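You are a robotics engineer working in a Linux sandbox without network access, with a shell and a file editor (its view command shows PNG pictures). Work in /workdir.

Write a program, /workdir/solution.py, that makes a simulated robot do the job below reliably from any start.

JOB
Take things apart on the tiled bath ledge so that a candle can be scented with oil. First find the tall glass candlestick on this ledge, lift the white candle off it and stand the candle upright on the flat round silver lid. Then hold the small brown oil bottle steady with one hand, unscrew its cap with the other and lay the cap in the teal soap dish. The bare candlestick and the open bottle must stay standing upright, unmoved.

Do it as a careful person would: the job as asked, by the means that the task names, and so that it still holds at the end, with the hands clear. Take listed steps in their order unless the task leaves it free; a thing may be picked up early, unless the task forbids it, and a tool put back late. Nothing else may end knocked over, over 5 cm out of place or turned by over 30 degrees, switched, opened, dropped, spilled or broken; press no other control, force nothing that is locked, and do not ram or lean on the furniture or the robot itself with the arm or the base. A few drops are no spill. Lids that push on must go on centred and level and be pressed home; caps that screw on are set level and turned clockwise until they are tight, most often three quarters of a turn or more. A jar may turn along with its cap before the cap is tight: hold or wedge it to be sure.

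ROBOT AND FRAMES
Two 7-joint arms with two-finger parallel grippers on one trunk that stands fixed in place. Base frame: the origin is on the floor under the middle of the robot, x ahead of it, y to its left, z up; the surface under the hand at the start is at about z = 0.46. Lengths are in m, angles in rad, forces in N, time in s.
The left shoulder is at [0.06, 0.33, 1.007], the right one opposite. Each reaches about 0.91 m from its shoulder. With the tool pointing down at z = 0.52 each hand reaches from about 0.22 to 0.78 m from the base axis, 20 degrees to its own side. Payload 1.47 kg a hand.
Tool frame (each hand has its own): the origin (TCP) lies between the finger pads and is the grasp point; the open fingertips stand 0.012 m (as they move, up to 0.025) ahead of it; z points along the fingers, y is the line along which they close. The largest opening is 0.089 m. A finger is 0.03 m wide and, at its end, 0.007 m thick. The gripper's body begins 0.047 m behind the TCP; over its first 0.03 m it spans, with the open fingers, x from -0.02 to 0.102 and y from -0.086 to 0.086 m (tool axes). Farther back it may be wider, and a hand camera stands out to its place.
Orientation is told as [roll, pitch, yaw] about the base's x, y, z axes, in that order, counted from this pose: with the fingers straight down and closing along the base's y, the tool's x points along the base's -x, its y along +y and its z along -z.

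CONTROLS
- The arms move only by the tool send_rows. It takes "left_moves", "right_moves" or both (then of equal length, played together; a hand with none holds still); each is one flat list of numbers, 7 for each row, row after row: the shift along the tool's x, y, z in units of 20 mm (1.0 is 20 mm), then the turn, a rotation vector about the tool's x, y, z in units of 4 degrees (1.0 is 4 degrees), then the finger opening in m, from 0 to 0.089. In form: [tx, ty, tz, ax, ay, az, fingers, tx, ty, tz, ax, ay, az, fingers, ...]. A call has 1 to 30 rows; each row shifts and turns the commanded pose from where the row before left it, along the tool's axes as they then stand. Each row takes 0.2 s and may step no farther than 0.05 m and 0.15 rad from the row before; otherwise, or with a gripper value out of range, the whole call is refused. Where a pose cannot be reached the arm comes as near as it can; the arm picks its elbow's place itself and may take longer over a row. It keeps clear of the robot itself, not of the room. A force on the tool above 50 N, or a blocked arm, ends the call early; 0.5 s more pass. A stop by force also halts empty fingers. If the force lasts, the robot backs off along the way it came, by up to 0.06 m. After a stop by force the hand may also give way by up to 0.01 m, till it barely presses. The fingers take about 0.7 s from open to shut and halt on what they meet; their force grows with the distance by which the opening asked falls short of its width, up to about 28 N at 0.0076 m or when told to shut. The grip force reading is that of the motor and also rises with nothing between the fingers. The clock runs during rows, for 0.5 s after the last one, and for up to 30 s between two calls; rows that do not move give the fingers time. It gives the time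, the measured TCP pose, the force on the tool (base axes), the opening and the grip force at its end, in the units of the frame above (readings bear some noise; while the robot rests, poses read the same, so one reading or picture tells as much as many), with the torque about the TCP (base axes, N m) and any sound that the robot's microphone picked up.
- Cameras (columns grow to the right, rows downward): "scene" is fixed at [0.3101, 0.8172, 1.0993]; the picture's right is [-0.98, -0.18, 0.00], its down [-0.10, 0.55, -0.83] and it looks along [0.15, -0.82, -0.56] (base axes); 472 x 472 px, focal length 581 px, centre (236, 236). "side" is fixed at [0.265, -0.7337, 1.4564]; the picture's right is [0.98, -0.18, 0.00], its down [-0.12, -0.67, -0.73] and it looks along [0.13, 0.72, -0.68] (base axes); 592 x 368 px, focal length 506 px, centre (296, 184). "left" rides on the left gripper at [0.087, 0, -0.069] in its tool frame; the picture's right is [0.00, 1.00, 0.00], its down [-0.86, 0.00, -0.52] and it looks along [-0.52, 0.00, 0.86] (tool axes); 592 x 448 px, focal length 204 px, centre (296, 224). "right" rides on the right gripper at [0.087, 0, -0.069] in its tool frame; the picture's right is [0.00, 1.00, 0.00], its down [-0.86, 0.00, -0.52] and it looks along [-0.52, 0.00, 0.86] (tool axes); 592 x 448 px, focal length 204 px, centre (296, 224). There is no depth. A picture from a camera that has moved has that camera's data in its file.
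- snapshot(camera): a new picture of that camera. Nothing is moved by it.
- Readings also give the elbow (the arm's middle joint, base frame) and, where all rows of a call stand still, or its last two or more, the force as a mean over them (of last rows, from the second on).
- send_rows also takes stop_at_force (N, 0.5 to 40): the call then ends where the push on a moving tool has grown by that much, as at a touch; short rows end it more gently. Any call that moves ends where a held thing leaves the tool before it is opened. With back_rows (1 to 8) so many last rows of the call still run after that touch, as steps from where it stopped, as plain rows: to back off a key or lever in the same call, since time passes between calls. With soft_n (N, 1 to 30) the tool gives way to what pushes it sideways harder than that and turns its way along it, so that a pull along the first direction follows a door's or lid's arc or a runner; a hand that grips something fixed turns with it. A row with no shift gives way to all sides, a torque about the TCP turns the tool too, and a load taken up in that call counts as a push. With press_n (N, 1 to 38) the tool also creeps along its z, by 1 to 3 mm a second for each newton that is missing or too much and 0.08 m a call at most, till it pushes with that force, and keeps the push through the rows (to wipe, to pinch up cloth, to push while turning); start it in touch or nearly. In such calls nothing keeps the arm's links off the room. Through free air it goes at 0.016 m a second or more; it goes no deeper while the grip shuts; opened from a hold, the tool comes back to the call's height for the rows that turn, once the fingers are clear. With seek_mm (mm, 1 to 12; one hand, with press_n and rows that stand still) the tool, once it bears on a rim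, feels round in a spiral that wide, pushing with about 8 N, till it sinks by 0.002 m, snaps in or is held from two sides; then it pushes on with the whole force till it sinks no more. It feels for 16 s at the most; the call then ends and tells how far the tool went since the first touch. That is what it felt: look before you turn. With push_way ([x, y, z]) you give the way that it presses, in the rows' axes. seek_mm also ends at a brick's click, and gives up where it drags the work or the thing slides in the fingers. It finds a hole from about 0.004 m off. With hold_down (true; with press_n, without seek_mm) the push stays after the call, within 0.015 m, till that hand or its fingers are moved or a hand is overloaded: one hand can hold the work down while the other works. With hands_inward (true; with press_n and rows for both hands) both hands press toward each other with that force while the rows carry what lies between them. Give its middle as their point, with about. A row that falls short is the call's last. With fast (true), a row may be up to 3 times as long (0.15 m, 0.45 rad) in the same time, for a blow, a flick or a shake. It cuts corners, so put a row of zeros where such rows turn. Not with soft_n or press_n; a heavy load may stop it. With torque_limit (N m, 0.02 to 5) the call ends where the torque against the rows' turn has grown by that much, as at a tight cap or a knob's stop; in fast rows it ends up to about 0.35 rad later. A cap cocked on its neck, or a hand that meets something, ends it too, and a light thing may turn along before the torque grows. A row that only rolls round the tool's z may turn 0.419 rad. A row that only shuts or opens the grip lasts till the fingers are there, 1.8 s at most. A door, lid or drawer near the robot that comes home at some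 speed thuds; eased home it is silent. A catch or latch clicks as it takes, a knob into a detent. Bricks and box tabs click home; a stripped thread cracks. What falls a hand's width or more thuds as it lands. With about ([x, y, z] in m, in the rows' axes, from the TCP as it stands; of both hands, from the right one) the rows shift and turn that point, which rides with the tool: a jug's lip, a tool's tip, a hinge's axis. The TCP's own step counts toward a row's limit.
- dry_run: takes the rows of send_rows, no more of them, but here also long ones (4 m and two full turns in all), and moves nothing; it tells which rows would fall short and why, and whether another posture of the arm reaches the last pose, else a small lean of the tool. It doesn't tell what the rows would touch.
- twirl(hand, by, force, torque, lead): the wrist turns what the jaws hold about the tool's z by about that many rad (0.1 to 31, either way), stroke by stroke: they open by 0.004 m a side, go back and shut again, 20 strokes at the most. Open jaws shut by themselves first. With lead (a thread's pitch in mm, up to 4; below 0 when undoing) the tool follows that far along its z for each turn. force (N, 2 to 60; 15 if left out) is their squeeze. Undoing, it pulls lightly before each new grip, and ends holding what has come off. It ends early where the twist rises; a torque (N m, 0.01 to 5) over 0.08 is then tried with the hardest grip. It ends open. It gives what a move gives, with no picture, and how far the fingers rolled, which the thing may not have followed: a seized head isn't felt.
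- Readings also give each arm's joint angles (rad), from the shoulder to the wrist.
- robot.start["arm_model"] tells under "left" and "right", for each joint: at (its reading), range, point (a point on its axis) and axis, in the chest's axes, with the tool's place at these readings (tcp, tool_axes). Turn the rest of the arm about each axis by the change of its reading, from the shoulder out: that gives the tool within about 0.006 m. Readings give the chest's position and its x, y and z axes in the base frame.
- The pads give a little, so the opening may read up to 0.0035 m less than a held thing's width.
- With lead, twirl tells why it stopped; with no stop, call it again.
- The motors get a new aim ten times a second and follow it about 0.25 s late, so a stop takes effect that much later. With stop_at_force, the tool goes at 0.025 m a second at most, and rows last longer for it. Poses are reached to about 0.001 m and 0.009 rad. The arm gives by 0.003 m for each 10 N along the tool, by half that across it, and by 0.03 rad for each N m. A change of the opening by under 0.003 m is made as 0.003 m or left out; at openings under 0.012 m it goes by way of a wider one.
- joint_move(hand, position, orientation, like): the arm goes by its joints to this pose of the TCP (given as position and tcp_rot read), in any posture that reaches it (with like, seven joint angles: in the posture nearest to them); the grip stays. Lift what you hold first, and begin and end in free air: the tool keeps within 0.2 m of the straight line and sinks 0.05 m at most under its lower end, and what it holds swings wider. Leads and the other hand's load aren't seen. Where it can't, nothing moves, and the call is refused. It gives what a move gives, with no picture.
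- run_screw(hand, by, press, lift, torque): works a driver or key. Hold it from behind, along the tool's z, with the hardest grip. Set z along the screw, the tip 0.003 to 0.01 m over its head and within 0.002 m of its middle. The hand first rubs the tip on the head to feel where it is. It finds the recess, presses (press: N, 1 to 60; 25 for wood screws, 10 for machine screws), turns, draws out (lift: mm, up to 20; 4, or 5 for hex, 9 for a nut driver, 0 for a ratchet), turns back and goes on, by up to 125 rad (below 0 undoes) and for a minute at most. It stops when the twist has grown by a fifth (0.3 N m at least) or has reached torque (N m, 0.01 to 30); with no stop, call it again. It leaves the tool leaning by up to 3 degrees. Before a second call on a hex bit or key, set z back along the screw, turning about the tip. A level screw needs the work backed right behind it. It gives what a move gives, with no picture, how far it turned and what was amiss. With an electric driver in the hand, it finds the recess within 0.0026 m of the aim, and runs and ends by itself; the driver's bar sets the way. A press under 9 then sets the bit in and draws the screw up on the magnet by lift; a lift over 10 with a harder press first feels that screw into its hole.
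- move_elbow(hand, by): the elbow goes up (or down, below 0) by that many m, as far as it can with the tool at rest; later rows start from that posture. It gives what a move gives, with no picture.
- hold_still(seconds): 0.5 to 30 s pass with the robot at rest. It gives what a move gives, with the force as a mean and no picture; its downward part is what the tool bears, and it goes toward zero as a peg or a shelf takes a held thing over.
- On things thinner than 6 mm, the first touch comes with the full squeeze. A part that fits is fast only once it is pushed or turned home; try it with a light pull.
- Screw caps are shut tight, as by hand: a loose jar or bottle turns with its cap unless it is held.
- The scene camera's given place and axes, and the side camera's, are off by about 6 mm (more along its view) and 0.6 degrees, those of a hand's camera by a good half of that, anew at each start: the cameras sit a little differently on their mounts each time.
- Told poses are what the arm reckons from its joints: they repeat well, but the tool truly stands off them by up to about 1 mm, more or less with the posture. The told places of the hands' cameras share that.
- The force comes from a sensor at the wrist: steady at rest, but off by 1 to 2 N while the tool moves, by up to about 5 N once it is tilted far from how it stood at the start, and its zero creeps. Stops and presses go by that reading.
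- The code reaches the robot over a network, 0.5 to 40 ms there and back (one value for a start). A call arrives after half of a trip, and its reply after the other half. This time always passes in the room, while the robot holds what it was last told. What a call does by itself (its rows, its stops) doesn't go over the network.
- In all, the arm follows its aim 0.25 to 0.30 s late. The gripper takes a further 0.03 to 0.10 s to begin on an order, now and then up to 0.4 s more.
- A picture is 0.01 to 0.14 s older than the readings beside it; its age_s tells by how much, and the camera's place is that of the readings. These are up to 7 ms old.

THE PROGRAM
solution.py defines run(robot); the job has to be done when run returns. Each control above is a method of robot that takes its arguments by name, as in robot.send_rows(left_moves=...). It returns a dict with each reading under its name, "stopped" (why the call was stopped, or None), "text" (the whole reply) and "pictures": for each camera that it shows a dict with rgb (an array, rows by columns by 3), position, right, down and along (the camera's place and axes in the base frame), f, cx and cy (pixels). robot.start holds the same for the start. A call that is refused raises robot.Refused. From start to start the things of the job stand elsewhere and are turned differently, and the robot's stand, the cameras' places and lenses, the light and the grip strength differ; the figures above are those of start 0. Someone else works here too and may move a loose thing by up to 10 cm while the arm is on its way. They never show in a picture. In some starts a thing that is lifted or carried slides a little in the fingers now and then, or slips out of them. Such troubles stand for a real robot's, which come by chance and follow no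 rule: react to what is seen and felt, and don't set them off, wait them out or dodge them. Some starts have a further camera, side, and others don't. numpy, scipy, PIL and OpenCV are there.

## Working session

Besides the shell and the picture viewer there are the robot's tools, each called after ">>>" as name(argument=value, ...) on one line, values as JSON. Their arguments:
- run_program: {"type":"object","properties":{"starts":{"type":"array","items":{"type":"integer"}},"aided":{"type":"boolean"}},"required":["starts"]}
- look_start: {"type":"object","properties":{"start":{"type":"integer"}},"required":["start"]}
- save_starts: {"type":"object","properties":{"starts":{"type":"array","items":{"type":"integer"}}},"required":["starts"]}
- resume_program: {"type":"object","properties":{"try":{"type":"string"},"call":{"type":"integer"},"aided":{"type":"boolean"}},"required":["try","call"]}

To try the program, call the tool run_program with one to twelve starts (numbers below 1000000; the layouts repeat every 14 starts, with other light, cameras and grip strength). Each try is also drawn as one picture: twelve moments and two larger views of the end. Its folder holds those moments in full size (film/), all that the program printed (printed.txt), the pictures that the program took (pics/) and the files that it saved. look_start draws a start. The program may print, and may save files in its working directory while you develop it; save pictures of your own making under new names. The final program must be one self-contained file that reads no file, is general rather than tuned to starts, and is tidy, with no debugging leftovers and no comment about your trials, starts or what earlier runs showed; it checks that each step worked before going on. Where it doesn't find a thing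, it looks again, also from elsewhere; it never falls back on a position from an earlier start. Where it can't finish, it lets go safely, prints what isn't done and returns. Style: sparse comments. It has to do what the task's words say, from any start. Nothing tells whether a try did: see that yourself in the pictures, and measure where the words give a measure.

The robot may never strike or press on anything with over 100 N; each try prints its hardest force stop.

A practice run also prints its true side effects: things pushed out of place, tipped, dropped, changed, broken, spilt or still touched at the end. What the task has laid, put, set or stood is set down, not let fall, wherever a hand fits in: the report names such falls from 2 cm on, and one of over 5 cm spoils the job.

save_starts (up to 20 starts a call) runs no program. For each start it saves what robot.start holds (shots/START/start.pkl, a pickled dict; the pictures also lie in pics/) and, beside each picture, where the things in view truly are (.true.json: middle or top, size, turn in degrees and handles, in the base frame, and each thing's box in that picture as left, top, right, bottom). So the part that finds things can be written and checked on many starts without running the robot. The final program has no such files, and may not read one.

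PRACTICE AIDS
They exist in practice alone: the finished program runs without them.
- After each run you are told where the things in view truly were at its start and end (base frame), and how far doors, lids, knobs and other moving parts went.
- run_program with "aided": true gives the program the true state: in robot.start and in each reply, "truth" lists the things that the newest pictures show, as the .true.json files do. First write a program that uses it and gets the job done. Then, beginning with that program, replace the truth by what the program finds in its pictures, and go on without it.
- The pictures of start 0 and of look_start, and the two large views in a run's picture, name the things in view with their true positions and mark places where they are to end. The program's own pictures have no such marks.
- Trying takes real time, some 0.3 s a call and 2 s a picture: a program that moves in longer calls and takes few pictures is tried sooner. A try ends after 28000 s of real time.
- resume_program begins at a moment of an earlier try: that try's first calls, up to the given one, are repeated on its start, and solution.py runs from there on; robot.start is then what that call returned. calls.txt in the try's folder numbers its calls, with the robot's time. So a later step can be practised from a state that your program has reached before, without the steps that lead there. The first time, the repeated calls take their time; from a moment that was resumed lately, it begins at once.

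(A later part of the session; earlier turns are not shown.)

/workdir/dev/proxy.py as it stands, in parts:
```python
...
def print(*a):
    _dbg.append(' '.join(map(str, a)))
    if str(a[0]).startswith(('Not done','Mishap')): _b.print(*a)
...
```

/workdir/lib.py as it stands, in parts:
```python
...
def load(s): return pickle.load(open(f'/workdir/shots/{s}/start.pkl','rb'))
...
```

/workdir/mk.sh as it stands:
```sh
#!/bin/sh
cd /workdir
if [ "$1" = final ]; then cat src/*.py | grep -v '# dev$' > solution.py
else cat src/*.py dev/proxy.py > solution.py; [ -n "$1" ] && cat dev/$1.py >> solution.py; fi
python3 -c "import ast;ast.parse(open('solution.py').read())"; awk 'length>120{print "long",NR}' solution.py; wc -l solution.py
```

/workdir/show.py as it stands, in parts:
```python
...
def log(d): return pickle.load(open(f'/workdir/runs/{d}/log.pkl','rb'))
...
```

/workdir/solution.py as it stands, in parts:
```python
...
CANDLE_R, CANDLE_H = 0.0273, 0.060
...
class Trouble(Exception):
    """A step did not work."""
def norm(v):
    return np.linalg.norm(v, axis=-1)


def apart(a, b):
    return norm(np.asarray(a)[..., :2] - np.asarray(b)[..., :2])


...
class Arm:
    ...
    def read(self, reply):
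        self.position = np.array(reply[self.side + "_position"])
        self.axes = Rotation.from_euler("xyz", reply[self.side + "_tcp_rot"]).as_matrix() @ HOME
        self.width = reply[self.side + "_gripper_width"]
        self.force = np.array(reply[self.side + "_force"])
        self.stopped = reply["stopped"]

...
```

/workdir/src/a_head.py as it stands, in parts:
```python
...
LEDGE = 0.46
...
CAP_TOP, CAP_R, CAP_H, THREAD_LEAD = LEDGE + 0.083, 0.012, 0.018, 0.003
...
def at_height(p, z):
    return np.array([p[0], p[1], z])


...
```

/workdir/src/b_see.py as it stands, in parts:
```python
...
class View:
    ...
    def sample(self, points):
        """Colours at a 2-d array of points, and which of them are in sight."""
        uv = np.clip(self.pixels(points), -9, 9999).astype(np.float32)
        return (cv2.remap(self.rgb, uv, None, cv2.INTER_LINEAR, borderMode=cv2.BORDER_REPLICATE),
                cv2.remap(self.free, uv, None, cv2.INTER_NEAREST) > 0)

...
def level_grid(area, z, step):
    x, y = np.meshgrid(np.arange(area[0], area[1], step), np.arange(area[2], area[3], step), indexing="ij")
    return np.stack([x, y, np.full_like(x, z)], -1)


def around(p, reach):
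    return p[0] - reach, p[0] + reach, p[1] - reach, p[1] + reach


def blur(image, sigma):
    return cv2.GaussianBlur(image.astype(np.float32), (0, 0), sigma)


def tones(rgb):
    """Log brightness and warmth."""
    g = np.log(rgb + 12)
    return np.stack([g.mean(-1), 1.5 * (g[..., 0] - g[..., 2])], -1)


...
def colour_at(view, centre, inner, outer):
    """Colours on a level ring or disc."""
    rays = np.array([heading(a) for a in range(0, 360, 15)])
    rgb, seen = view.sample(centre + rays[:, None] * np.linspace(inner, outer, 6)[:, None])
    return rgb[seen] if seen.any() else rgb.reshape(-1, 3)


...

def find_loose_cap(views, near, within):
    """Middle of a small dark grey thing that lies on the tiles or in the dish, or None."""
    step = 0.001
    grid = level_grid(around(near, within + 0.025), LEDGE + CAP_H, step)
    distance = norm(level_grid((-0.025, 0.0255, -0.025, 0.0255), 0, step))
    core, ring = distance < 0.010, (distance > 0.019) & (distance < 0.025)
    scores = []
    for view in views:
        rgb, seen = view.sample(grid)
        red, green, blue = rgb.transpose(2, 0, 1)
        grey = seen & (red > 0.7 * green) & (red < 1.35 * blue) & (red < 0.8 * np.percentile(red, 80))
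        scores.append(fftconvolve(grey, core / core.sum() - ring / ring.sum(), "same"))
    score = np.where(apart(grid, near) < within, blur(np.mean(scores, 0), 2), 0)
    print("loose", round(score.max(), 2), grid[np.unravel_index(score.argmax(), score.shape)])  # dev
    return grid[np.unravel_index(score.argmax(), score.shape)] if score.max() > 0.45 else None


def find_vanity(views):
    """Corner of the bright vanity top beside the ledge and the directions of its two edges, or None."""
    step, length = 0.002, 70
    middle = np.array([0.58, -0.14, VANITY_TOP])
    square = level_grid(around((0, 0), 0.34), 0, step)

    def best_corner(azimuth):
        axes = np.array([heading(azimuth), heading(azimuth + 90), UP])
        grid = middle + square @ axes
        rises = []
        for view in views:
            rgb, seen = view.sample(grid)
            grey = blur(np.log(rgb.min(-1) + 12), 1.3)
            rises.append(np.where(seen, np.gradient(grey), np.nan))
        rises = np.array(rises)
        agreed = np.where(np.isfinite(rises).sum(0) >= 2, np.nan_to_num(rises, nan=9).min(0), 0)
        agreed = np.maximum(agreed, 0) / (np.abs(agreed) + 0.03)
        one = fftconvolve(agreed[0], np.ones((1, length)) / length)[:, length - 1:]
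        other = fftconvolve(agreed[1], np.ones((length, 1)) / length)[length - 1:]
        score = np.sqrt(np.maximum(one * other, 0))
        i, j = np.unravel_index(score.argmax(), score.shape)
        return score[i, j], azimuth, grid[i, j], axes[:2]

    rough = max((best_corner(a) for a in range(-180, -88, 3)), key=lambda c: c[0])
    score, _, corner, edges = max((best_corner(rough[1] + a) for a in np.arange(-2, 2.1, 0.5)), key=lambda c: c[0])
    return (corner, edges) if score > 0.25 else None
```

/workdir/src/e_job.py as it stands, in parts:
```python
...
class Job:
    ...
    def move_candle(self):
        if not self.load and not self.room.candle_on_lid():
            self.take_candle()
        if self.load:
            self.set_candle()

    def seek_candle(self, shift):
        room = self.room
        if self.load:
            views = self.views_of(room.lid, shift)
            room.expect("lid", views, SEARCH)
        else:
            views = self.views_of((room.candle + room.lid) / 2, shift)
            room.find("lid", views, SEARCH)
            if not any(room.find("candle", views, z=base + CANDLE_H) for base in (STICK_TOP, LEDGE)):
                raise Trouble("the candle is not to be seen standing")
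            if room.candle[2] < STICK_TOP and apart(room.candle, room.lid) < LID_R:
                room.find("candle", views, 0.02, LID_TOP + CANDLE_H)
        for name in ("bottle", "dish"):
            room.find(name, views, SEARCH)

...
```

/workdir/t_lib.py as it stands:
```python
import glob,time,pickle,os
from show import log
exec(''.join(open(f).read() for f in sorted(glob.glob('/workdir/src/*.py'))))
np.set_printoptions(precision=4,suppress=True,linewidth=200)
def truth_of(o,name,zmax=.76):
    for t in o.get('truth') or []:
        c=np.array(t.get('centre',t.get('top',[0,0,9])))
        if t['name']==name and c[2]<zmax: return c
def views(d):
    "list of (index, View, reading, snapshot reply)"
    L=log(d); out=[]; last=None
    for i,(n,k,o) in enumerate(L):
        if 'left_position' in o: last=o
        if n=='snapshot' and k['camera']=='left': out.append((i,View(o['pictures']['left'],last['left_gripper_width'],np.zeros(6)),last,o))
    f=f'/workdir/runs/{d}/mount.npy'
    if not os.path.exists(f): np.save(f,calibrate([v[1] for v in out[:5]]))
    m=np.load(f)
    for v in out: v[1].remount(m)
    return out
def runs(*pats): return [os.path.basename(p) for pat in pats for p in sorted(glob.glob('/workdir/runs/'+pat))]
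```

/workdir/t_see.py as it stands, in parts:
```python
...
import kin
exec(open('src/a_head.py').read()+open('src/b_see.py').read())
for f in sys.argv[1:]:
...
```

>>> run_program(starts=[1400,2803,4207,5608,206], aided=true)

```text
start 1400: the program ran to its end; ended at 226 s after 160 calls; force stops 0; side effects: none; picture: runs/015_start1400/film.png
truly, at the start (base frame, m): pillar candle middle [0.533, -0.015, 0.666], turned 20.0 degrees; candle lid middle [0.658, 0.191, 0.466], turned -45.0 degrees; oil dropper bottle middle [0.509, 0.142, 0.5], turned -45.0 degrees; soap on dish top [0.431, 0.241, 0.47], turned -177.0 degrees; tall glass candlestick middle [0.533, -0.015, 0.548], turned 20.0 degrees; lid middle [0.693, -0.41, 0.848], turned -125.0 degrees; clay mask jar middle [0.693, -0.41, 0.825], turned -125.0 degrees; hand towel middle [0.907, -0.273, 0.986], its own corners [[0.969, -0.194, 0.828], [0.818, -0.326, 0.831], [0.848, -0.354, 0.829], [0.99, -0.212, 0.836]], 9% lying open; leaf sprig middle [0.741, 0.048, 0.57], turned -45.0 degrees; silk rose middle [0.763, -0.037, 0.553], turned -45.0 degrees; silk rose middle [0.689, 0.012, 0.559], turned -45.0 degrees; silk rose middle [0.777, 0.075, 0.56], turned -45.0 degrees; silk rose middle [0.81, 0.133, 0.551], turned -45.0 degrees; silk rose middle [0.889, 0.086, 0.554], turned -45.0 degrees; leaf sprig middle [0.84, 0.157, 0.563], turned -45.0 degrees
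truly, at the end (base frame, m): pillar candle middle [0.659, 0.191, 0.503], turned -5.0 degrees; candle lid middle [0.658, 0.191, 0.466], turned -45.0 degrees; oil dropper bottle middle [0.51, 0.141, 0.5], turned -45.0 degrees; soap on dish top [0.431, 0.241, 0.47], turned -177.0 degrees; tall glass candlestick middle [0.533, -0.015, 0.548], turned 20.0 degrees; lid middle [0.693, -0.41, 0.848], turned -125.0 degrees; hand towel middle [0.907, -0.273, 0.986], its own corners [[0.969, -0.194, 0.828], [0.818, -0.326, 0.831], [0.848, -0.354, 0.829], [0.99, -0.212, 0.836]], 9% lying open; lid middle [0.432, 0.237, 0.478], turned -101.0 degrees; soap dish middle [0.431, 0.241, 0.472], turned -177.0 degrees; leaf sprig middle [0.741, 0.048, 0.57], turned -45.0 degrees; leaf sprig middle [0.84, 0.157, 0.563], turned -45.0 degrees; jar candle middle [0.705, 0.476, 0.499], turned 119.0 degrees; silk rose middle [0.81, 0.133, 0.551], turned -45.0 degrees; silk rose middle [0.777, 0.075, 0.56], turned -45.0 degrees
truly, parts that move: first table drawer slides from 0 (shut) to 340 (open) mm: 0 at the start, 0 to 0 on the way, 0 at the end
scenario 1
Mishap: lost sight of the candle

start 2803: the program ran to its end; ended at 241 s after 173 calls; force stops 0; side effects: none; picture: runs/015_start2803/film.png
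truly, at the start (base frame, m): pillar candle middle [0.518, -0.034, 0.666], turned -146.0 degrees; candle lid middle [0.693, 0.156, 0.466], turned -45.0 degrees; oil dropper bottle middle [0.544, 0.106, 0.5], turned -45.0 degrees; soap on dish top [0.636, 0.292, 0.47], turned 153.0 degrees; tall glass candlestick middle [0.518, -0.034, 0.548], turned -146.0 degrees; silk rose middle [0.724, -0.023, 0.559], turned -45.0 degrees; leaf sprig middle [0.776, 0.013, 0.57], turned -45.0 degrees; silk rose middle [0.798, -0.073, 0.553], turned -45.0 degrees; clay mask jar middle [0.728, -0.445, 0.825], turned -125.0 degrees; lid middle [0.728, -0.445, 0.848], turned -125.0 degrees; lid middle [0.544, 0.106, 0.534], turned -45.0 degrees; silk rose middle [0.812, 0.039, 0.56], turned -45.0 degrees; first table drawer middle [0.51, -0.485, 0.682], slid to 0.0 (shut 0.0, open 0.34); silk rose middle [0.845, 0.098, 0.551], turned -45.0 degrees; hand towel middle [0.942, -0.308, 0.986], its own corners [[1.004, -0.229, 0.828], [0.854, -0.362, 0.831], [0.884, -0.389, 0.829], [1.025, -0.247, 0.836]], 9% lying open
truly, at the end (base frame, m): pillar candle middle [0.695, 0.156, 0.503], turned -131.0 degrees; candle lid middle [0.693, 0.156, 0.466], turned -45.0 degrees; oil dropper bottle middle [0.544, 0.106, 0.5], turned -45.0 degrees; soap on dish top [0.636, 0.292, 0.47], turned 153.0 degrees; tall glass candlestick middle [0.518, -0.034, 0.548], turned -146.0 degrees; lid middle [0.728, -0.445, 0.848], turned -125.0 degrees; clay mask jar middle [0.728, -0.445, 0.825], turned -125.0 degrees; hand towel middle [0.942, -0.308, 0.986], its own corners [[1.004, -0.229, 0.828], [0.854, -0.362, 0.831], [0.884, -0.389, 0.829], [1.025, -0.247, 0.836]], 9% lying open; lid middle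 [0.635, 0.293, 0.478], turned -103.0 degrees; soap dish middle [0.636, 0.292, 0.472], turned 153.0 degrees; leaf sprig middle [0.875, 0.122, 0.563], turned -45.0 degrees; silk rose middle [0.845, 0.098, 0.551], turned -45.0 degrees; silk rose middle [0.897, 0.159, 0.548], turned -45.0 degrees; leaf sprig middle [0.776, 0.013, 0.57], turned -45.0 degrees; first table drawer middle [0.51, -0.485, 0.682], slid to 0.0 (shut 0.0, open 0.34); silk rose middle [0.812, 0.039, 0.56], turned -45.0 degrees
truly, parts that move: first table drawer slides from 0 (shut) to 340 (open) mm: 0 at the start, 0 to 0 on the way, 0 at the end
scenario 2
Mishap: lost sight of the lid
Mishap: lost sight of the bottle

start 4207: the program ran to its end; ended at 306 s after 227 calls; force stops 0; side effects: none; picture: runs/015_start4207/film.png
truly, at the start (base frame, m): pillar candle middle [0.597, -0.068, 0.666], turned -56.0 degrees; candle lid middle [0.693, 0.156, 0.466], turned -45.0 degrees; oil dropper bottle middle [0.544, 0.106, 0.5], turned -45.0 degrees; soap on dish top [0.694, 0.419, 0.47], turned 138.0 degrees; tall glass candlestick middle [0.597, -0.068, 0.548], turned -56.0 degrees; silk rose middle [0.724, -0.023, 0.559], turned -45.0 degrees; lid middle [0.544, 0.106, 0.534], turned -45.0 degrees; leaf sprig middle [0.776, 0.013, 0.57], turned -45.0 degrees; silk rose middle [0.798, -0.073, 0.553], turned -45.0 degrees; silk rose middle [0.812, 0.039, 0.56], turned -45.0 degrees; lid middle [0.728, -0.445, 0.848], turned -125.0 degrees; clay mask jar middle [0.728, -0.445, 0.825], turned -125.0 degrees; first table drawer middle [0.51, -0.485, 0.682], slid to 0.0 (shut 0.0, open 0.34)
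truly, at the end (base frame, m): pillar candle middle [0.692, 0.156, 0.503], turned -38.0 degrees; candle lid middle [0.693, 0.156, 0.466], turned -45.0 degrees; oil dropper bottle middle [0.546, 0.104, 0.5], turned -47.0 degrees; soap on dish top [0.694, 0.419, 0.47], turned 138.0 degrees; tall glass candlestick middle [0.597, -0.067, 0.548], turned -56.0 degrees; lid middle [0.728, -0.445, 0.848], turned -125.0 degrees; clay mask jar middle [0.728, -0.445, 0.825], turned -125.0 degrees; hand towel middle [0.942, -0.308, 0.986], its own corners [[1.004, -0.229, 0.828], [0.854, -0.362, 0.831], [0.884, -0.389, 0.829], [1.025, -0.247, 0.836]], 9% lying open; lid middle [0.599, 0.24, 0.469], turned -105.0 degrees; soap dish middle [0.694, 0.419, 0.472], turned 138.0 degrees
truly, parts that move: first table drawer slides from 0 (shut) to 340 (open) mm: 0 at the start, 0 to 0 on the way, 0 at the end
scenario 3
Mishap: the candle slipped out of the fingers
Mishap: the cap slipped out of the fingers
Mishap: found no clear way to the loose cap
Mishap: found no clear way to the loose cap
Mishap: found no clear way to the loose cap
Mishap: found no clear way to the loose cap
Mishap: found no clear way to the loose cap
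Not done: unscrew the cap and lay it in the dish; make sure of the result (found no clear way to the loose cap).

start 5608: the program ran to its end; ended at 309 s after 222 calls; force stops 0; side effects: none; picture: runs/015_start5608/film.png
truly, at the start (base frame, m): pillar candle middle [0.702, -0.041, 0.666], turned -45.0 degrees; candle lid middle [0.693, 0.226, 0.466], turned -45.0 degrees; oil dropper bottle middle [0.544, 0.177, 0.5], turned -45.0 degrees; soap on dish top [0.53, 0.305, 0.47], turned 60.0 degrees; tall glass candlestick middle [0.702, -0.041, 0.548], turned -45.0 degrees; stylus middle [0.611, -0.511, 0.805], turned -37.0 degrees; tablet middle [0.499, -0.668, 0.805], turned -137.0 degrees; makeup brush middle [0.711, -0.477, 0.816], turned -41.0 degrees; charging stand middle [0.817, -0.704, 0.869], turned -135.0 degrees; lid middle [0.728, -0.375, 0.848], turned -125.0 degrees; clay mask jar middle [0.728, -0.375, 0.825], turned -125.0 degrees; charging stand cord middle [0.839, -0.805, 0.849]; first table drawer middle [0.509, -0.415, 0.682], slid to 0.0 (shut 0.0, open 0.34); pillar candle middle [0.636, -0.948, 0.845], turned -45.0 degrees; hairbrush middle [0.923, -0.533, 0.82], turned -42.0 degrees; lid middle [0.544, 0.177, 0.534], turned -45.0 degrees
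truly, at the end (base frame, m): pillar candle middle [0.694, 0.226, 0.503], turned -4.0 degrees; candle lid middle [0.693, 0.226, 0.466], turned -45.0 degrees; oil dropper bottle middle [0.544, 0.178, 0.5], turned -47.0 degrees; soap on dish top [0.53, 0.306, 0.47], turned 60.0 degrees; tall glass candlestick middle [0.702, -0.041, 0.548], turned -45.0 degrees; lid middle [0.728, -0.375, 0.848], turned -125.0 degrees; clay mask jar middle [0.728, -0.375, 0.825], turned -125.0 degrees; hand towel middle [0.942, -0.238, 0.986], its own corners [[1.004, -0.159, 0.828], [0.854, -0.291, 0.831], [0.884, -0.319, 0.829], [1.025, -0.177, 0.836]], 9% lying open; makeup brush middle [0.711, -0.477, 0.816], turned -41.0 degrees; lid middle [0.528, 0.309, 0.478], turned -143.0 degrees; first table drawer middle [0.509, -0.415, 0.682], slid to 0.0 (shut 0.0, open 0.34); soap dish middle [0.53, 0.306, 0.472], turned 60.0 degrees; jar candle middle [0.756, 0.443, 0.499], turned -97.0 degrees; leaf sprig middle [0.875, 0.192, 0.563], turned -45.0 degrees; leaf sprig middle [0.776, 0.083, 0.57], turned -45.0 degrees; silk rose middle [0.845, 0.168, 0.551], turned -45.0 degrees
truly, parts that move: first table drawer slides from 0 (shut) to 340 (open) mm: 0 at the start, 0 to 0 on the way, 0 at the end
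scenario 4
Mishap: the candle slipped out of the fingers
Mishap: lost sight of the candle
Mishap: the cap slipped out of the fingers

start 206: the program ran to its end; ended at 206 s after 142 calls; force stops 0; side effects: none; picture: runs/015_start206/film.png
truly, at the start (base frame, m): pillar candle middle [0.515, -0.029, 0.666], turned -70.0 degrees; candle lid middle [0.658, 0.191, 0.466], turned -45.0 degrees; oil dropper bottle middle [0.509, 0.141, 0.5], turned -45.0 degrees; soap on dish top [0.662, 0.355, 0.47], turned -48.0 degrees; tall glass candlestick middle [0.515, -0.029, 0.548], turned -70.0 degrees; silk rose middle [0.689, 0.012, 0.559], turned -45.0 degrees; lid middle [0.509, 0.141, 0.534], turned -45.0 degrees; first table drawer middle [0.474, -0.45, 0.682], slid to 0.0 (shut 0.0, open 0.34); leaf sprig middle [0.741, 0.048, 0.57], turned -45.0 degrees; silk rose middle [0.763, -0.038, 0.553], turned -45.0 degrees; clay mask jar middle [0.693, -0.41, 0.825], turned -125.0 degrees; soap dish middle [0.662, 0.355, 0.472], turned -48.0 degrees; silk rose middle [0.777, 0.074, 0.56], turned -45.0 degrees
truly, at the end (base frame, m): pillar candle middle [0.658, 0.191, 0.503], turned -83.0 degrees; candle lid middle [0.658, 0.191, 0.466], turned -45.0 degrees; oil dropper bottle middle [0.509, 0.141, 0.5], turned -46.0 degrees; soap on dish top [0.662, 0.355, 0.47], turned -48.0 degrees; tall glass candlestick middle [0.515, -0.029, 0.548], turned -70.0 degrees; lid middle [0.693, -0.41, 0.848], turned -125.0 degrees; hand towel middle [0.906, -0.273, 0.986], its own corners [[0.968, -0.194, 0.828], [0.818, -0.327, 0.831], [0.848, -0.354, 0.829], [0.99, -0.212, 0.836]], 9% lying open; lid middle [0.663, 0.356, 0.478], turned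 -109.0 degrees; makeup brush middle [0.675, -0.513, 0.816], turned -41.0 degrees; soap dish middle [0.662, 0.355, 0.472], turned -48.0 degrees; leaf sprig middle [0.84, 0.157, 0.563], turned -45.0 degrees; silk rose middle [0.81, 0.133, 0.551], turned -45.0 degrees; silk rose middle [0.861, 0.194, 0.548], turned -45.0 degrees; leaf sprig middle [0.741, 0.048, 0.57], turned -45.0 degrees; silk rose middle [0.777, 0.074, 0.56], turned -45.0 degrees; silk rose middle [0.88, 0.163, 0.549], turned -45.0 degrees
truly, parts that move: first table drawer slides from 0 (shut) to 340 (open) mm: 0 at the start, 0 to 0 on the way, 0 at the end
scenario 0
```

```bash
cd /workdir && cut -c1-110 runs/015_start4207/dbg.txt | grep -A7 'cap slipped'; echo; cut -c1-170 runs/015_start5608/dbg.txt | sed -n '12,60p' | grep -v pull;  python3 show.py "
for i,(n,k,o) in enumerate(log('015_start4207')):
    if n=='dry_run' and i>150: print(i,o.get('text',o)[:300]); break
print([i for i,(n,k,o) in enumerate(log('015_start4207')) if n=='snapshot'])
print([i for i,(n,k,o) in enumerate(log('015_start5608')) if n=='snapshot'])"
```

```text
Mishap: the cap slipped out of the fingers
find dish 3 [0.696 0.42  0.468] [0.696 0.418 0.468]
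find lid 3 [0.6941 0.154  0.472 ] [0.6944 0.1529 0.472 ]
find candle 3 [0.6939 0.1532 0.532 ] [0.6939 0.1522 0.532 ]
loose 0.72 [0.8545 0.4008 0.478 ]
Mishap: found no clear way to the loose cap
find dish 3 [0.696 0.418 0.468] [0.696 0.418 0.468]
find lid 3 [0.6944 0.1529 0.472 ] [0.6944 0.1529 0.472 ]

find lid 3 [0.6926 0.2273 0.472 ] [0.6923 0.2275 0.472 ]
find candle 3 None None
find candle 3 None [0.6216 0.2766 0.52  ]
find bottle 3 [0.544  0.1776 0.543 ] [0.5445 0.1777 0.543 ]
find dish 3 [0.53  0.308 0.468] [0.528 0.308 0.468]
plan the candle 0.0389 ([Pose(position=array([0.5739, 0.3041, 0.8   ]), azimuth=-30, dip=60), Pose(position=array([0.5739, 0.3041, 0.5913]), azimuth=-30, dip=60), Pose(po
find candle 1 [0.6216 0.2766 0.52  ] None
Mishap: lost sight of the candle
find lid 3 [0.6923 0.2275 0.472 ] [0.6926 0.2275 0.472 ]
find candle 3 None None
find candle 3 None [0.6703 0.3353 0.52  ]
find bottle 3 [0.5445 0.1777 0.543 ] [0.5447 0.1797 0.543 ]
find dish 3 [0.528 0.308 0.468] [0.53  0.306 0.468]
plan the candle 0.0367 ([Pose(position=array([0.5998, 0.3682, 0.8   ]), azimuth=-25, dip=45), Pose(position=array([0.5998, 0.3682, 0.5738]), azimuth=-25, dip=45), Pose(po
find candle 1 [0.6703 0.3353 0.52  ] [0.6708 0.3353 0.52  ]
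find candle 1 [0.6708 0.3353 0.52  ] [0.6707 0.3355 0.52  ]
plan the lid 0.0433 (Pose(position=array([0.5744, 0.2958, 0.608 ]), azimuth=-30, dip=45), Pose(position=array([0.609 , 0.2758, 0.558 ]), azimuth=-30, dip=45), Pose(positi
find lid 1 [0.6926 0.2275 0.472 ] [0.6923 0.2277 0.472 ]
find lid 1 [0.6923 0.2277 0.472 ] [0.6926 0.2276 0.472 ]
touch stopped in row 1 [-0.0003 -0.0005  0.0007] [0.5 0.1 0.3]
find candle 1 [0.6926 0.2276 0.532 ] [0.694  0.2269 0.532 ]
find lid 1 [0.6926 0.2276 0.472 ] [0.6931 0.2275 0.472 ]
find bottle 1 [0.5447 0.1797 0.543 ] [0.5444 0.1778 0.543 ]
plan the bottle 0.0292 (25, 90, -5, 55)
find bottle 1 [0.5444 0.1778 0.543 ] [0.5441 0.1777 0.543 ]
find bottle 1 [0.5441 0.1777 0.543 ] [0.5429 0.18   0.543 ]
plan the dish 0.025 Pose(position=array([0.53 , 0.306, 0.496]), azimuth=50, dip=90)
Mishap: the cap slipped out of the fingers
find dish 3 [0.53  0.306 0.468] [0.53  0.308 0.468]
find lid 3 [0.6931 0.2275 0.472 ] [0.6927 0.2276 0.472 ]
find candle 3 [0.694  0.2269 0.532 ] [0.6938 0.227  0.532 ]
loose 0.73 [0.6365 0.268  0.478 ]
plan the loose cap 0.0171 Pose(position=array([0.6365, 0.268 , 0.488 ]), azimuth=-30, dip=90)
loose 0.7 [0.6395 0.269  0.478 ]
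plan the dish 0.025 Pose(position=array([0.53 , 0.308, 0.496]), azimuth=-25, dip=90)
find dish 1 [0.53  0.308 0.468] [0.53  0.308 0.468]
touch stopped in row 1 [-0.0002  0.0003  0.0006] [ 0.4 -0.3 -0.2]
loose 0.91 [0.525 0.312 0.478]
find candle 3 [0.6938 0.227  0.532 ] [0.694  0.2272 0.532 ]
find lid 3 [0.6927 0.2276 0.472 ] [0.693  0.2276 0.472 ]
find dish 3 [0.53  0.308 0.468] [0.53  0.308 0.468]
loose 0.91 [0.528 0.311 0.478]
[5, 8, 11, 14, 17, 21, 24, 41, 44, 47, 51, 54, 62, 65, 72, 80, 86, 91, 161, 164, 167, 175, 178, 181, 189, 192, 195, 203, 206, 209, 217, 220, 223]
[5, 8, 11, 14, 17, 21, 24, 32, 46, 49, 52, 56, 63, 66, 69, 73, 76, 84, 87, 94, 102, 108, 113, 182, 185, 188, 192, 199, 202, 208, 216, 219, 222]
```

```bash
cd /workdir && python3 show.py "
sheet('015_start4207',[161,164,167],3,.8,'a.png'); sheet('015_start5608',[46,56,63],3,.8,'b.png'); cv2.imwrite('o.png',np.vstack([cv2.imread('a.png'),cv2.imread('b.png')]))
table('015_start5608',30,62); moves('015_start5608')" | cut -c1-190
```

```text
30 send l 42.8 [0.5902, 0.2996, 0.6081] w 0.0508 25.9 F [0.3, 0.0, -1.4] q [-2.5, -1.0, 2.5, 2.0, 2.1, 0.7, -2.2] 
31 hold l 43.9 [0.5895, 0.2997, 0.6079] w 0.0508 26.2 F [0.1, 0.1, -1.7] q [-2.5, -1.0, 2.5, 2.0, 2.1, 0.7, -2.2] 
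32 snap left
33 send l 48.2 [0.6217, 0.2767, 0.5232] w 0.0508 26.4 F [0.1, 0.4, -0.9] q [-2.5, -1.3, 2.6, 1.7, 2.2, 0.7, -2.1] 
34 send l 49.4 [0.6217, 0.2767, 0.5232] w 0.076 0.0 F [0.1, 0.2, 0.4] q [-2.5, -1.3, 2.6, 1.7, 2.2, 0.7, -2.1] 
35 hold l 50.4 [0.6217, 0.2767, 0.5232] w 0.076 0.1 F [0.2, 0.1, 0.5] q [-2.5, -1.3, 2.6, 1.7, 2.2, 0.7, -2.1] 
36 send l 51.2 [0.6217, 0.2767, 0.5232] w 0.076 0.0 F [0.0, 0.1, 0.4] q [-2.5, -1.3, 2.6, 1.7, 2.2, 0.7, -2.1] 
37 send l 52.2 [0.6221, 0.2771, 0.5727] w 0.076 0.1 F [0.4, -0.1, 0.2] q [-2.5, -1.2, 2.5, 1.8, 2.1, 0.7, -2.1] 
38 send l 53.5 [0.6224, 0.2773, 0.5729] w 0.0 20.7 F [0.6, -0.1, 0.2] q [-2.5, -1.2, 2.5, 1.8, 2.1, 0.7, -2.1] 
39 send l 54.9 [0.6224, 0.2772, 0.5729] w 0.0756 0.0 F [0.3, 0.0, 0.1] q [-2.5, -1.2, 2.5, 1.8, 2.1, 0.7, -2.1] 
40 send l 58.2 [0.6217, 0.277, 0.8207] w 0.0756 0.0 F [0.2, 0.2, -0.5] q [-2.2, -0.6, 2.2, 2.1, 1.5, 0.7, -1.6] 
41 send l 59.0 [0.622, 0.2768, 0.8204] w 0.0756 0.1 F [0.1, 0.0, -0.3] q [-2.2, -0.6, 2.2, 2.1, 1.5, 0.7, -1.6] 
42 send l 60.3 [0.5193, 0.3398, 0.8384] w 0.0756 0.1 F [0.2, 0.3, 0.1] q [-2.0, -0.1, 1.9, 2.5, 1.3, 0.5, -1.8] 
43 join l 63.9 [0.5203, 0.3401, 0.8404] w 0.0756 0.1 F [0.3, -0.2, 0.0] q [0.5, 0.2, -0.6, 2.2, 0.2, 0.7, -0.3] 
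44 send l 67.3 [0.5867, 0.0247, 0.86] w 0.0756 0.0 F [0.6, 0.7, -0.4] q [1.0, 0.5, -0.5, 1.9, -0.0, 0.5, 0.7] 
45 hold l 68.3 [0.5866, 0.0246, 0.8598] w 0.0756 0.0 F [0.6, 0.6, -0.3] q [1.0, 0.5, -0.5, 1.9, -0.0, 0.5, 0.7] 
46 snap left
47 send l 71.0 [0.6242, 0.1254, 0.8585] w 0.0756 0.1 F [0.3, 0.3, 0.0] q [0.5, 0.4, -0.2, 2.0, 0.2, 0.4, -0.3] 
48 hold l 72.0 [0.6242, 0.1253, 0.8588] w 0.0756 0.1 F [0.5, 0.2, 0.0] q [0.5, 0.4, -0.2, 2.0, 0.2, 0.4, -0.3] 
49 snap left
50 send l 74.0 [0.681, 0.223, 0.8606] w 0.0756 0.1 F [0.4, 0.1, 0.1] q [0.1, 0.5, 0.0, 1.7, 0.4, 0.7, -1.1] 
51 hold l 75.0 [0.6809, 0.2228, 0.8608] w 0.0756 0.1 F [0.4, 0.1, 0.1] q [0.1, 0.5, 0.0, 1.8, 0.4, 0.7, -1.1] 
52 snap left
54 send l 81.2 [0.5741, 0.3039, 0.5902] w 0.0756 0.0 F [0.3, 0.2, 0.4] q [0.0, 0.9, 0.0, 1.9, 2.2, 0.3, -2.7] 
55 hold l 82.3 [0.574, 0.3038, 0.5901] w 0.0756 0.0 F [0.4, 0.4, 0.3] q [0.0, 0.9, 0.0, 1.9, 2.2, 0.3, -2.7] 
56 snap left
57 send l 86.1 [0.5747, 0.3057, 0.8204] w 0.0756 0.0 F [0.5, 0.1, -0.1] q [-0.1, 0.2, 0.2, 2.3, 1.1, 0.2, -1.5] 
58 send l 86.8 [0.5731, 0.3039, 0.8192] w 0.0756 0.1 F [0.2, 0.1, -0.2] q [-0.1, 0.2, 0.2, 2.3, 1.1, 0.2, -1.5] 
59 send l 87.8 [0.5202, 0.3401, 0.8404] w 0.0756 0.0 F [0.1, 0.1, -0.2] q [-0.2, 0.0, 0.2, 2.5, 1.1, 0.3, -1.6] 
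60 join l 90.0 [0.5207, 0.3397, 0.8397] w 0.0756 0.0 F [0.1, -0.2, 0.0] q [0.5, 0.2, -0.6, 2.2, 0.1, 0.7, -0.3] 
61 send l 91.5 [0.5073, 0.2325, 0.8904] w 0.0756 0.0 F [0.2, 0.2, 0.2] q [0.6, -0.1, -0.4, 2.5, -0.4, 0.4, 0.6] 
62 hold l 92.6 [0.5074, 0.2317, 0.8907] w 0.0756 0.0 F [0.2, 0.0, 0.1] q [0.7, -0.1, -0.4, 2.5, -0.4, 0.4, 0.6] 
27 send_rows 37.1 pillar candle [ 0.702 -0.041  0.666] -> [ 0.702 -0.041  0.681] tcp [0.7012, -0.04, 0.6851]
28 send_rows 38.5 pillar candle [ 0.702 -0.041  0.681] -> [ 0.684 -0.006  0.75 ] tcp [0.684, -0.0042, 0.7545]
30 send_rows 42.8 pillar candle [ 0.684 -0.006  0.75 ] -> [0.591 0.299 0.604] tcp [0.5902, 0.2996, 0.6081]
33 send_rows 48.2 pillar candle [0.591 0.299 0.604] -> [0.623 0.276 0.519] tcp [0.6217, 0.2767, 0.5232]
34 send_rows 49.4 pillar candle [0.623 0.276 0.519] -> [0.622 0.276 0.491] tcp [0.6217, 0.2767, 0.5232]
54 send_rows 81.2 pillar candle [0.622 0.276 0.491] -> [0.653 0.312 0.491] tcp [0.5741, 0.3039, 0.5902]
55 hold_still 82.3 pillar candle [0.653 0.312 0.491] -> [0.671 0.334 0.491] tcp [0.574, 0.3038, 0.5901]
79 send_rows 112.7 pillar candle [0.671 0.334 0.491] -> [0.671 0.335 0.506] tcp [0.6695, 0.3357, 0.511]
80 send_rows 114.1 pillar candle [0.671 0.335 0.506] -> [0.62  0.358 0.563] tcp [0.6185, 0.359, 0.5683]
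82 send_rows 118.0 pillar candle [0.62  0.358 0.563] -> [0.575 0.295 0.603] tcp [0.5741, 0.2958, 0.6078]
85 send_rows 120.3 pillar candle [0.575 0.295 0.603] -> [0.61  0.275 0.552] tcp [0.6083, 0.2757, 0.5577]
88 send_rows 122.7 pillar candle [0.61  0.275 0.552] -> [0.694 0.226 0.552] tcp [0.6918, 0.2269, 0.5578]
89 send_rows 125.3 pillar candle [0.694 0.226 0.552] -> [0.693 0.226 0.517] tcp [0.6918, 0.2273, 0.5223]
90 send_rows 128.9 pillar candle [0.693 0.226 0.517] -> [0.694 0.226 0.503] tcp [0.6923, 0.2271, 0.5087]
121 send_rows 176.7 lid [0.544 0.177 0.534] -> [0.544 0.18  0.538] tcp [0.5437, 0.1794, 0.5559]
131 send_rows 190.1 oil dropper bottle [0.544 0.177 0.5  ] -> [0.544 0.18  0.503] tcp [0.5431, 0.1794, 0.556]
161 send_rows 231.4 lid [0.544 0.18  0.538] -> [0.544 0.18  0.542] tcp [0.5436, 0.1798, 0.5593]
163 send_rows 234.6 lid [0.544 0.18  0.542] -> [0.544 0.181 0.573] tcp [0.5439, 0.1805, 0.5901]
168 send_rows 240.4 lid [0.544 0.181 0.573] -> [0.636 0.268 0.47 ] tcp [0.544, 0.1804, 0.59]
197 send_rows 279.9 lid [0.636 0.268 0.47 ] -> [0.528 0.309 0.602] tcp [0.5294, 0.3083, 0.6197]
200 send_rows 282.2 lid [0.528 0.309 0.602] -> [0.528 0.309 0.527] tcp [0.5296, 0.3081, 0.5454]
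203 send_rows 285.8 lid [0.528 0.309 0.527] -> [0.528 0.309 0.492] tcp [0.5294, 0.3084, 0.51]
204 send_rows 289.0 lid [0.528 0.309 0.492] -> [0.528 0.309 0.479] tcp [0.5298, 0.3083, 0.4966]
```

View /workdir/o.png

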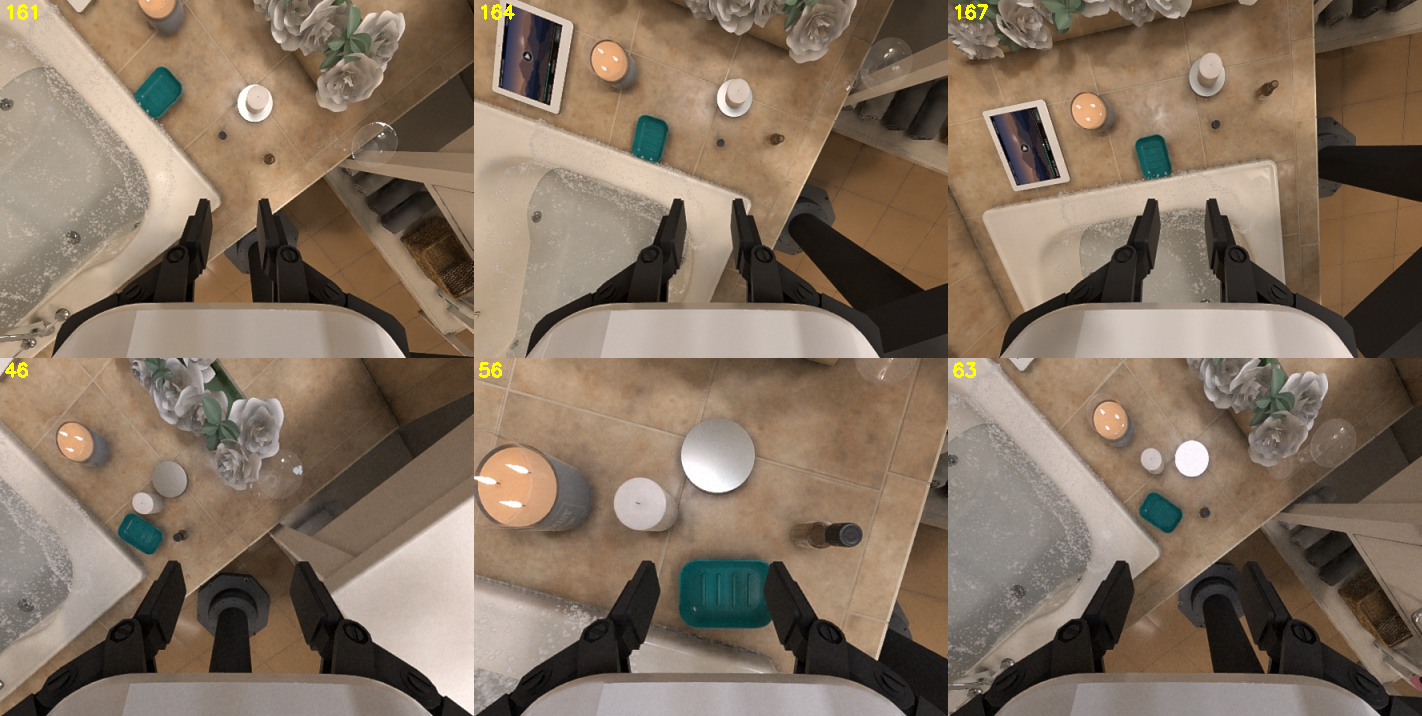

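```bash
cd /workdir && cat > t6.py <<'E'
from t_lib import *
ims=[]
for d,idx,near in (('015_start4207',(161,164,167),(.72,.30)),('015_start5608',(182,185,188),(.66,.30))):
    V={i:v for i,v,r,o in views(d)}
    grid=level_grid(around(near,.2),LEDGE+CAP_H,.001)
    for i in idx:
        rgb,seen=V[i].sample(grid); red,green,blue=rgb.transpose(2,0,1)
        grey=seen&(red>.7*green)&(red<1.35*blue)&(red<.8*np.percentile(red,80))
        im=rgb.astype(np.uint8).copy(); im[grey]=im[grey]//2+np.array([0,0,127],np.uint8); ims.append(im[:400,:400])
    c=[truth_of(o,'lid') for n,k,o in log(d)[idx[0]-1:idx[-1]+1] if truth_of(o,'lid') is not None][0]
    for i in idx: print(d,i,np.median(colour_at(V[i],at_height(c,.474),0,.008),0),np.median(colour_at(V[i],at_height(c,.474),.02,.03),0))
cv2.imwrite('o.png',np.vstack([np.hstack(ims[i:i+3]) for i in (0,3)])[...,::-1])
E
python3 t6.py; cat > t7.py <<'E'
from t_lib import *
import re
for d in runs('012*','014*','015*'):
    L=log(d); g=[i for i,(n,k,o) in enumerate(L) if o.get('right_gripper_width',1)<.035]
    if not g: continue
    f=[np.array(re.findall(r'\[([^\]]*)\]',l)[-1].split(),float) for l in open(f'runs/{d}/dbg.txt') if l.startswith('find bottle 1') and not l.strip().endswith('None')]
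    t0=truth_of(L[g[0]-2][2],'lid'); t1=truth_of(L[g[0]+1][2],'lid')
    h=[i for i in g if L[i][2]['left_gripper_width']<.025][0]
    print(d,'before',(f[-2]-t0)[:2]*1e3,'pushed',(t1-t0)[:2]*1e3,'after',(f[-1]-t1)[:2]*1e3,'F',L[h][2]['left_force'][:2],L[h+1][2]['left_force'][:2])
E
python3 t7.py
```

```text
015_start4207 161 [67.792  63.4199 61.3281] [158.0112 125.2578  95.7178]
015_start4207 164 [66.4072 61.1494 58.3848] [150.5615 119.5771  91.0781]
015_start4207 167 [57.1982 52.5972 49.2061] [141.021  111.3047  83.3247]
015_start5608 182 [51.1904 49.5234 51.707 ] [148.4023 125.4912 105.2021]
015_start5608 185 [82.4297 82.5732 87.8047] [160.2432 140.4629 125.9023]
015_start5608 188 [69.6436 70.2979 76.8228] [157.1045 137.2422 121.6748]
012_start100 before [2.1 0.1] pushed [ 1. -1.] after [0.9 0.2] F [0.3, 0.4] [0.4, 0.0]
012_start101 before [1.7 0.2] pushed [ 1. -2.] after [1.2 0.8] F [0.1, -0.2] [-1.0, 0.5]
012_start104 before [1.  0.4] pushed [0. 0.] after [0.2 0.9] F [-0.3, -0.5] [-1.6, 0.3]
012_start105 before [ 0.4 -1.1] pushed [ 1. -2.] after [-0.3 -1.4] F [0.4, 2.0] [-0.3, 1.7]
012_start106 before [ 0.1 -0.1] pushed [1. 0.] after [-1.1 -0.6] F [-0.2, 0.1] [0.1, -2.0]
012_start107 before [0.4 0.1] pushed [-1.  0.] after [-0.2  2.2] F [0.0, -2.1] [0.5, -3.8]
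012_start110 before [ 2.6 -0.1] pushed [ 1. -1.] after [1.4 0.3] F [0.2, 0.8] [-2.7, 2.9]
012_start111 before [0.3 1.4] pushed [0. 3.] after [-0.4  1.7] F [-0.2, -2.0] [-1.2, -4.1]
014_start206 before [0.7 0.1] pushed [ 1. -1.] after [-1.3  1.6] F [-0.1, -2.5] [-0.8, -4.3]
015_start1400 before [ 0.7 -1.4] pushed [ 1. -2.] after [-0.5  0.1] F [0.4, 1.1] [-0.9, 1.7]
015_start206 before [0.7 0.3] pushed [0. 0.] after [-1.2  1.9] F [-0.2, -2.8] [-0.4, -4.2]
015_start2803 before [0.2 0.7] pushed [0. 0.] after [-0.7  2.2] F [-0.2, -2.4] [-0.1, -3.3]
015_start4207 before [ 0.6 -1.9] pushed [ 1. -2.] after [ 0.  -0.5] F [0.2, -0.4] [-0.4, -1.5]
015_start5608 before [0.1 0.7] pushed [0. 1.] after [-1.1  2. ] F [-0.1, -2.7] [-1.0, -3.4]
```

View /workdir/o.png

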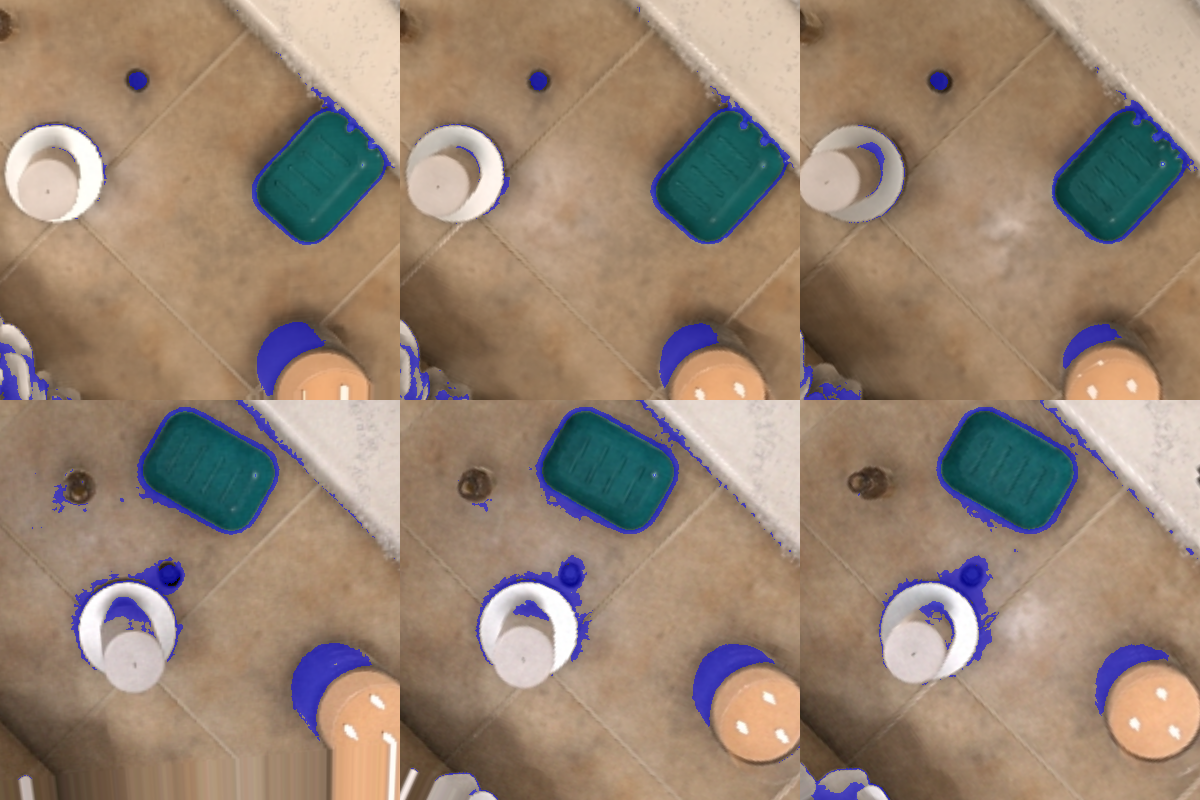

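```bash
cd /workdir && python3 - <<'E'
def sub(f,a,b,n=1):
    s=open(f).read(); assert s.count(a)==n,(f,a,s.count(a)); open(f,'w').write(s.replace(a,b))
f='src/b_see.py'
s=open(f).read(); a=s.index('def find_loose_cap'); b=s.index('def find_vanity')
s=s[:a]+'''def against_tiles(view, grid):
    """Brightness and warmth at the grid's places, counted from those of the tiles, and where they count."""
    rgb, seen = view.sample(grid)
    tone, usable = tones(rgb), seen & (rgb[..., 0] > 0.7 * rgb[..., 1])
    if usable.any():
        tone -= np.median(tone[usable & (tone[..., 1] >= np.median(tone[usable, 1]))], 0)
    return tone[..., 0], tone[..., 1], usable


def find_loose_cap(views, near, within):
    """Middle of a small dark grey thing that lies on the tiles or in the dish, or None."""
    step = 0.001
    grid = level_grid(around(near, within + 0.03), LEDGE + CAP_H, step)
    distance = norm(level_grid((-0.027, 0.0275, -0.027, 0.0275), 0, step))
    core, ring = distance < 0.009, (distance > 0.02) & (distance < 0.027)
    scores = []
    for view in views:
        brightness, warmth, usable = against_tiles(view, grid)
        grey = usable & (brightness < -0.2) & (warmth < -0.25)
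        scores.append(fftconvolve(grey, core / core.sum() - 2.5 * ring / ring.sum(), "same"))
    score = np.where(apart(grid, near) < within, blur(np.mean(scores, 0), 2), 0)
    print("loose", round(score.max(), 2), grid[np.unravel_index(score.argmax(), score.shape)])  # dev
    return grid[np.unravel_index(score.argmax(), score.shape)] if score.max() > 0.45 else None


'''+s[b:]
open(f,'w').write(s)
f='src/e_job.py'
sub(f,'''            if self.load:
                grasp, height = (candle_grasp, CANDLE_H) if self.load.name == "candle" else (cap_grasp, CAP_H)
''','''            if self.load:
                grasp, height = (candle_grasp, CANDLE_H) if self.load.name == "candle" else (cap_grasp, CAP_H)
''')
sub(f,'''            raise Trouble("the candle is not to be seen standing")''','''            raise Trouble("the candle is not to be seen standing")''')
E
cat > t8.py <<'E'
from t_lib import *
import builtins,re
out=[]
def print(*a): out.append(a)
for d in runs('013*','015*'):
    V=views(d); fin=re.findall(r'loose \S+ \[(.*)\]',open(f'runs/{d}/dbg.txt').read())[-1]; c=np.array(fin.split(),float)
    if d=='015_start4207': c=np.array([.599,.24,.478])
    out.clear()
    find_loose_cap([V[-4][1]],c,.06); find_loose_cap([v[1] for v in V[-3:]],c,.06);  find_loose_cap([v[1] for v in V[-3:]],c,.3); find_loose_cap([v[1] for v in V[:5:2]],c,.3)
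    if d=='015_start5608':
        W={i:v for i,v,r,o in V}; c2=np.array([.636,.268,.478]); find_loose_cap([W[182],W[185],W[188]],c2,.3); find_loose_cap([W[192]],c2,.015)
    builtins.print(d,[(float(a[1]),np.round((a[2]-c)[:2]*1e3).astype(int).tolist()) for a in out])
E
python3 t8.py; ./mk.sh fake; sed -n 1085,1092p solution.py
```

```text
loose 0.97 [0.524 0.231 0.478]
loose 0.93 [0.526 0.233 0.478]
loose 0.93 [0.526 0.233 0.478]
loose 0.55 [0.554 0.094 0.478]
013_start200 []
loose 0.85 [0.472 0.219 0.478]
loose 0.97 [0.47  0.222 0.478]
loose 0.97 [0.47  0.222 0.478]
loose 0.52 [0.554 0.096 0.478]
013_start201 []
loose 0.96 [0.728 0.377 0.478]
loose 0.95 [0.731 0.38  0.478]
loose 0.95 [0.731 0.38  0.478]
loose 0.45 [0.661 0.396 0.478]
013_start202 []
loose 0.97 [0.692 0.413 0.478]
loose 0.93 [0.695 0.418 0.478]
loose 0.93 [0.695 0.418 0.478]
loose 0.47 [0.625 0.43  0.478]
013_start203 []
loose 0.96 [0.527 0.301 0.478]
loose 0.96 [0.53  0.304 0.478]
loose 0.96 [0.53  0.304 0.478]
loose 0.52 [0.554 0.176 0.478]
013_start204 []
loose 0.89 [0.505 0.224 0.478]
loose 0.95 [0.505 0.227 0.478]
loose 0.95 [0.505 0.227 0.478]
loose 0.55 [0.595 0.134 0.478]
013_start205 []
loose 0.98 [0.661 0.353 0.478]
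loose 0.95 [0.665 0.358 0.478]
loose 0.95 [0.665 0.358 0.478]
loose 0.53 [0.513 0.137 0.478]
013_start206 []
loose 0.94 [0.726 0.369 0.478]
loose 0.93 [0.725 0.375 0.478]
loose 0.93 [0.725 0.375 0.478]
loose 0.33 [0.658 0.396 0.478]
013_start207 []
loose 0.89 [0.4303 0.2331 0.478 ]
loose 0.94 [0.4313 0.2371 0.478 ]
loose 0.93 [0.4303 0.2371 0.478 ]
loose 0.51 [0.5133 0.1351 0.478 ]
015_start1400 []
loose 0.97 [0.661 0.354 0.478]
loose 0.95 [0.665 0.358 0.478]
loose 0.95 [0.665 0.358 0.478]
loose 0.54 [0.513 0.137 0.478]
015_start206 []
loose 0.96 [0.6326 0.2906 0.478 ]
loose 0.94 [0.6346 0.2946 0.478 ]
loose 0.94 [0.6346 0.2946 0.478 ]
loose 0.53 [0.5526 0.0966 0.478 ]
015_start2803 []
loose 0.84 [0.601 0.238 0.478]
loose 0.84 [0.601 0.238 0.478]
loose 0.85 [0.601 0.238 0.478]
loose 0.56 [0.554 0.093 0.478]
015_start4207 []
loose 0.97 [0.525 0.312 0.478]
loose 0.95 [0.528 0.311 0.478]
loose 0.95 [0.528 0.311 0.478]
loose 0.49 [0.553 0.177 0.478]
loose 0.86 [0.638 0.269 0.478]
loose 0.94 [0.638 0.27  0.478]
015_start5608 []
long 1086
long 1141
long 1144
1149 solution.py
    def __init__(s, r):
        s.r, s.start, s.Refused, s.log = r, r.start, r.Refused, [("start", {}, {k: v for k, v in r.start.items() if k != "pictures"})]
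    def __getattr__(s, name):
        def call(**k):
            try:
                o = getattr(s.r, name)(**k)
            except s.Refused as e:
                s.log.append((name, k, {"refused": str(e)})); raise
```

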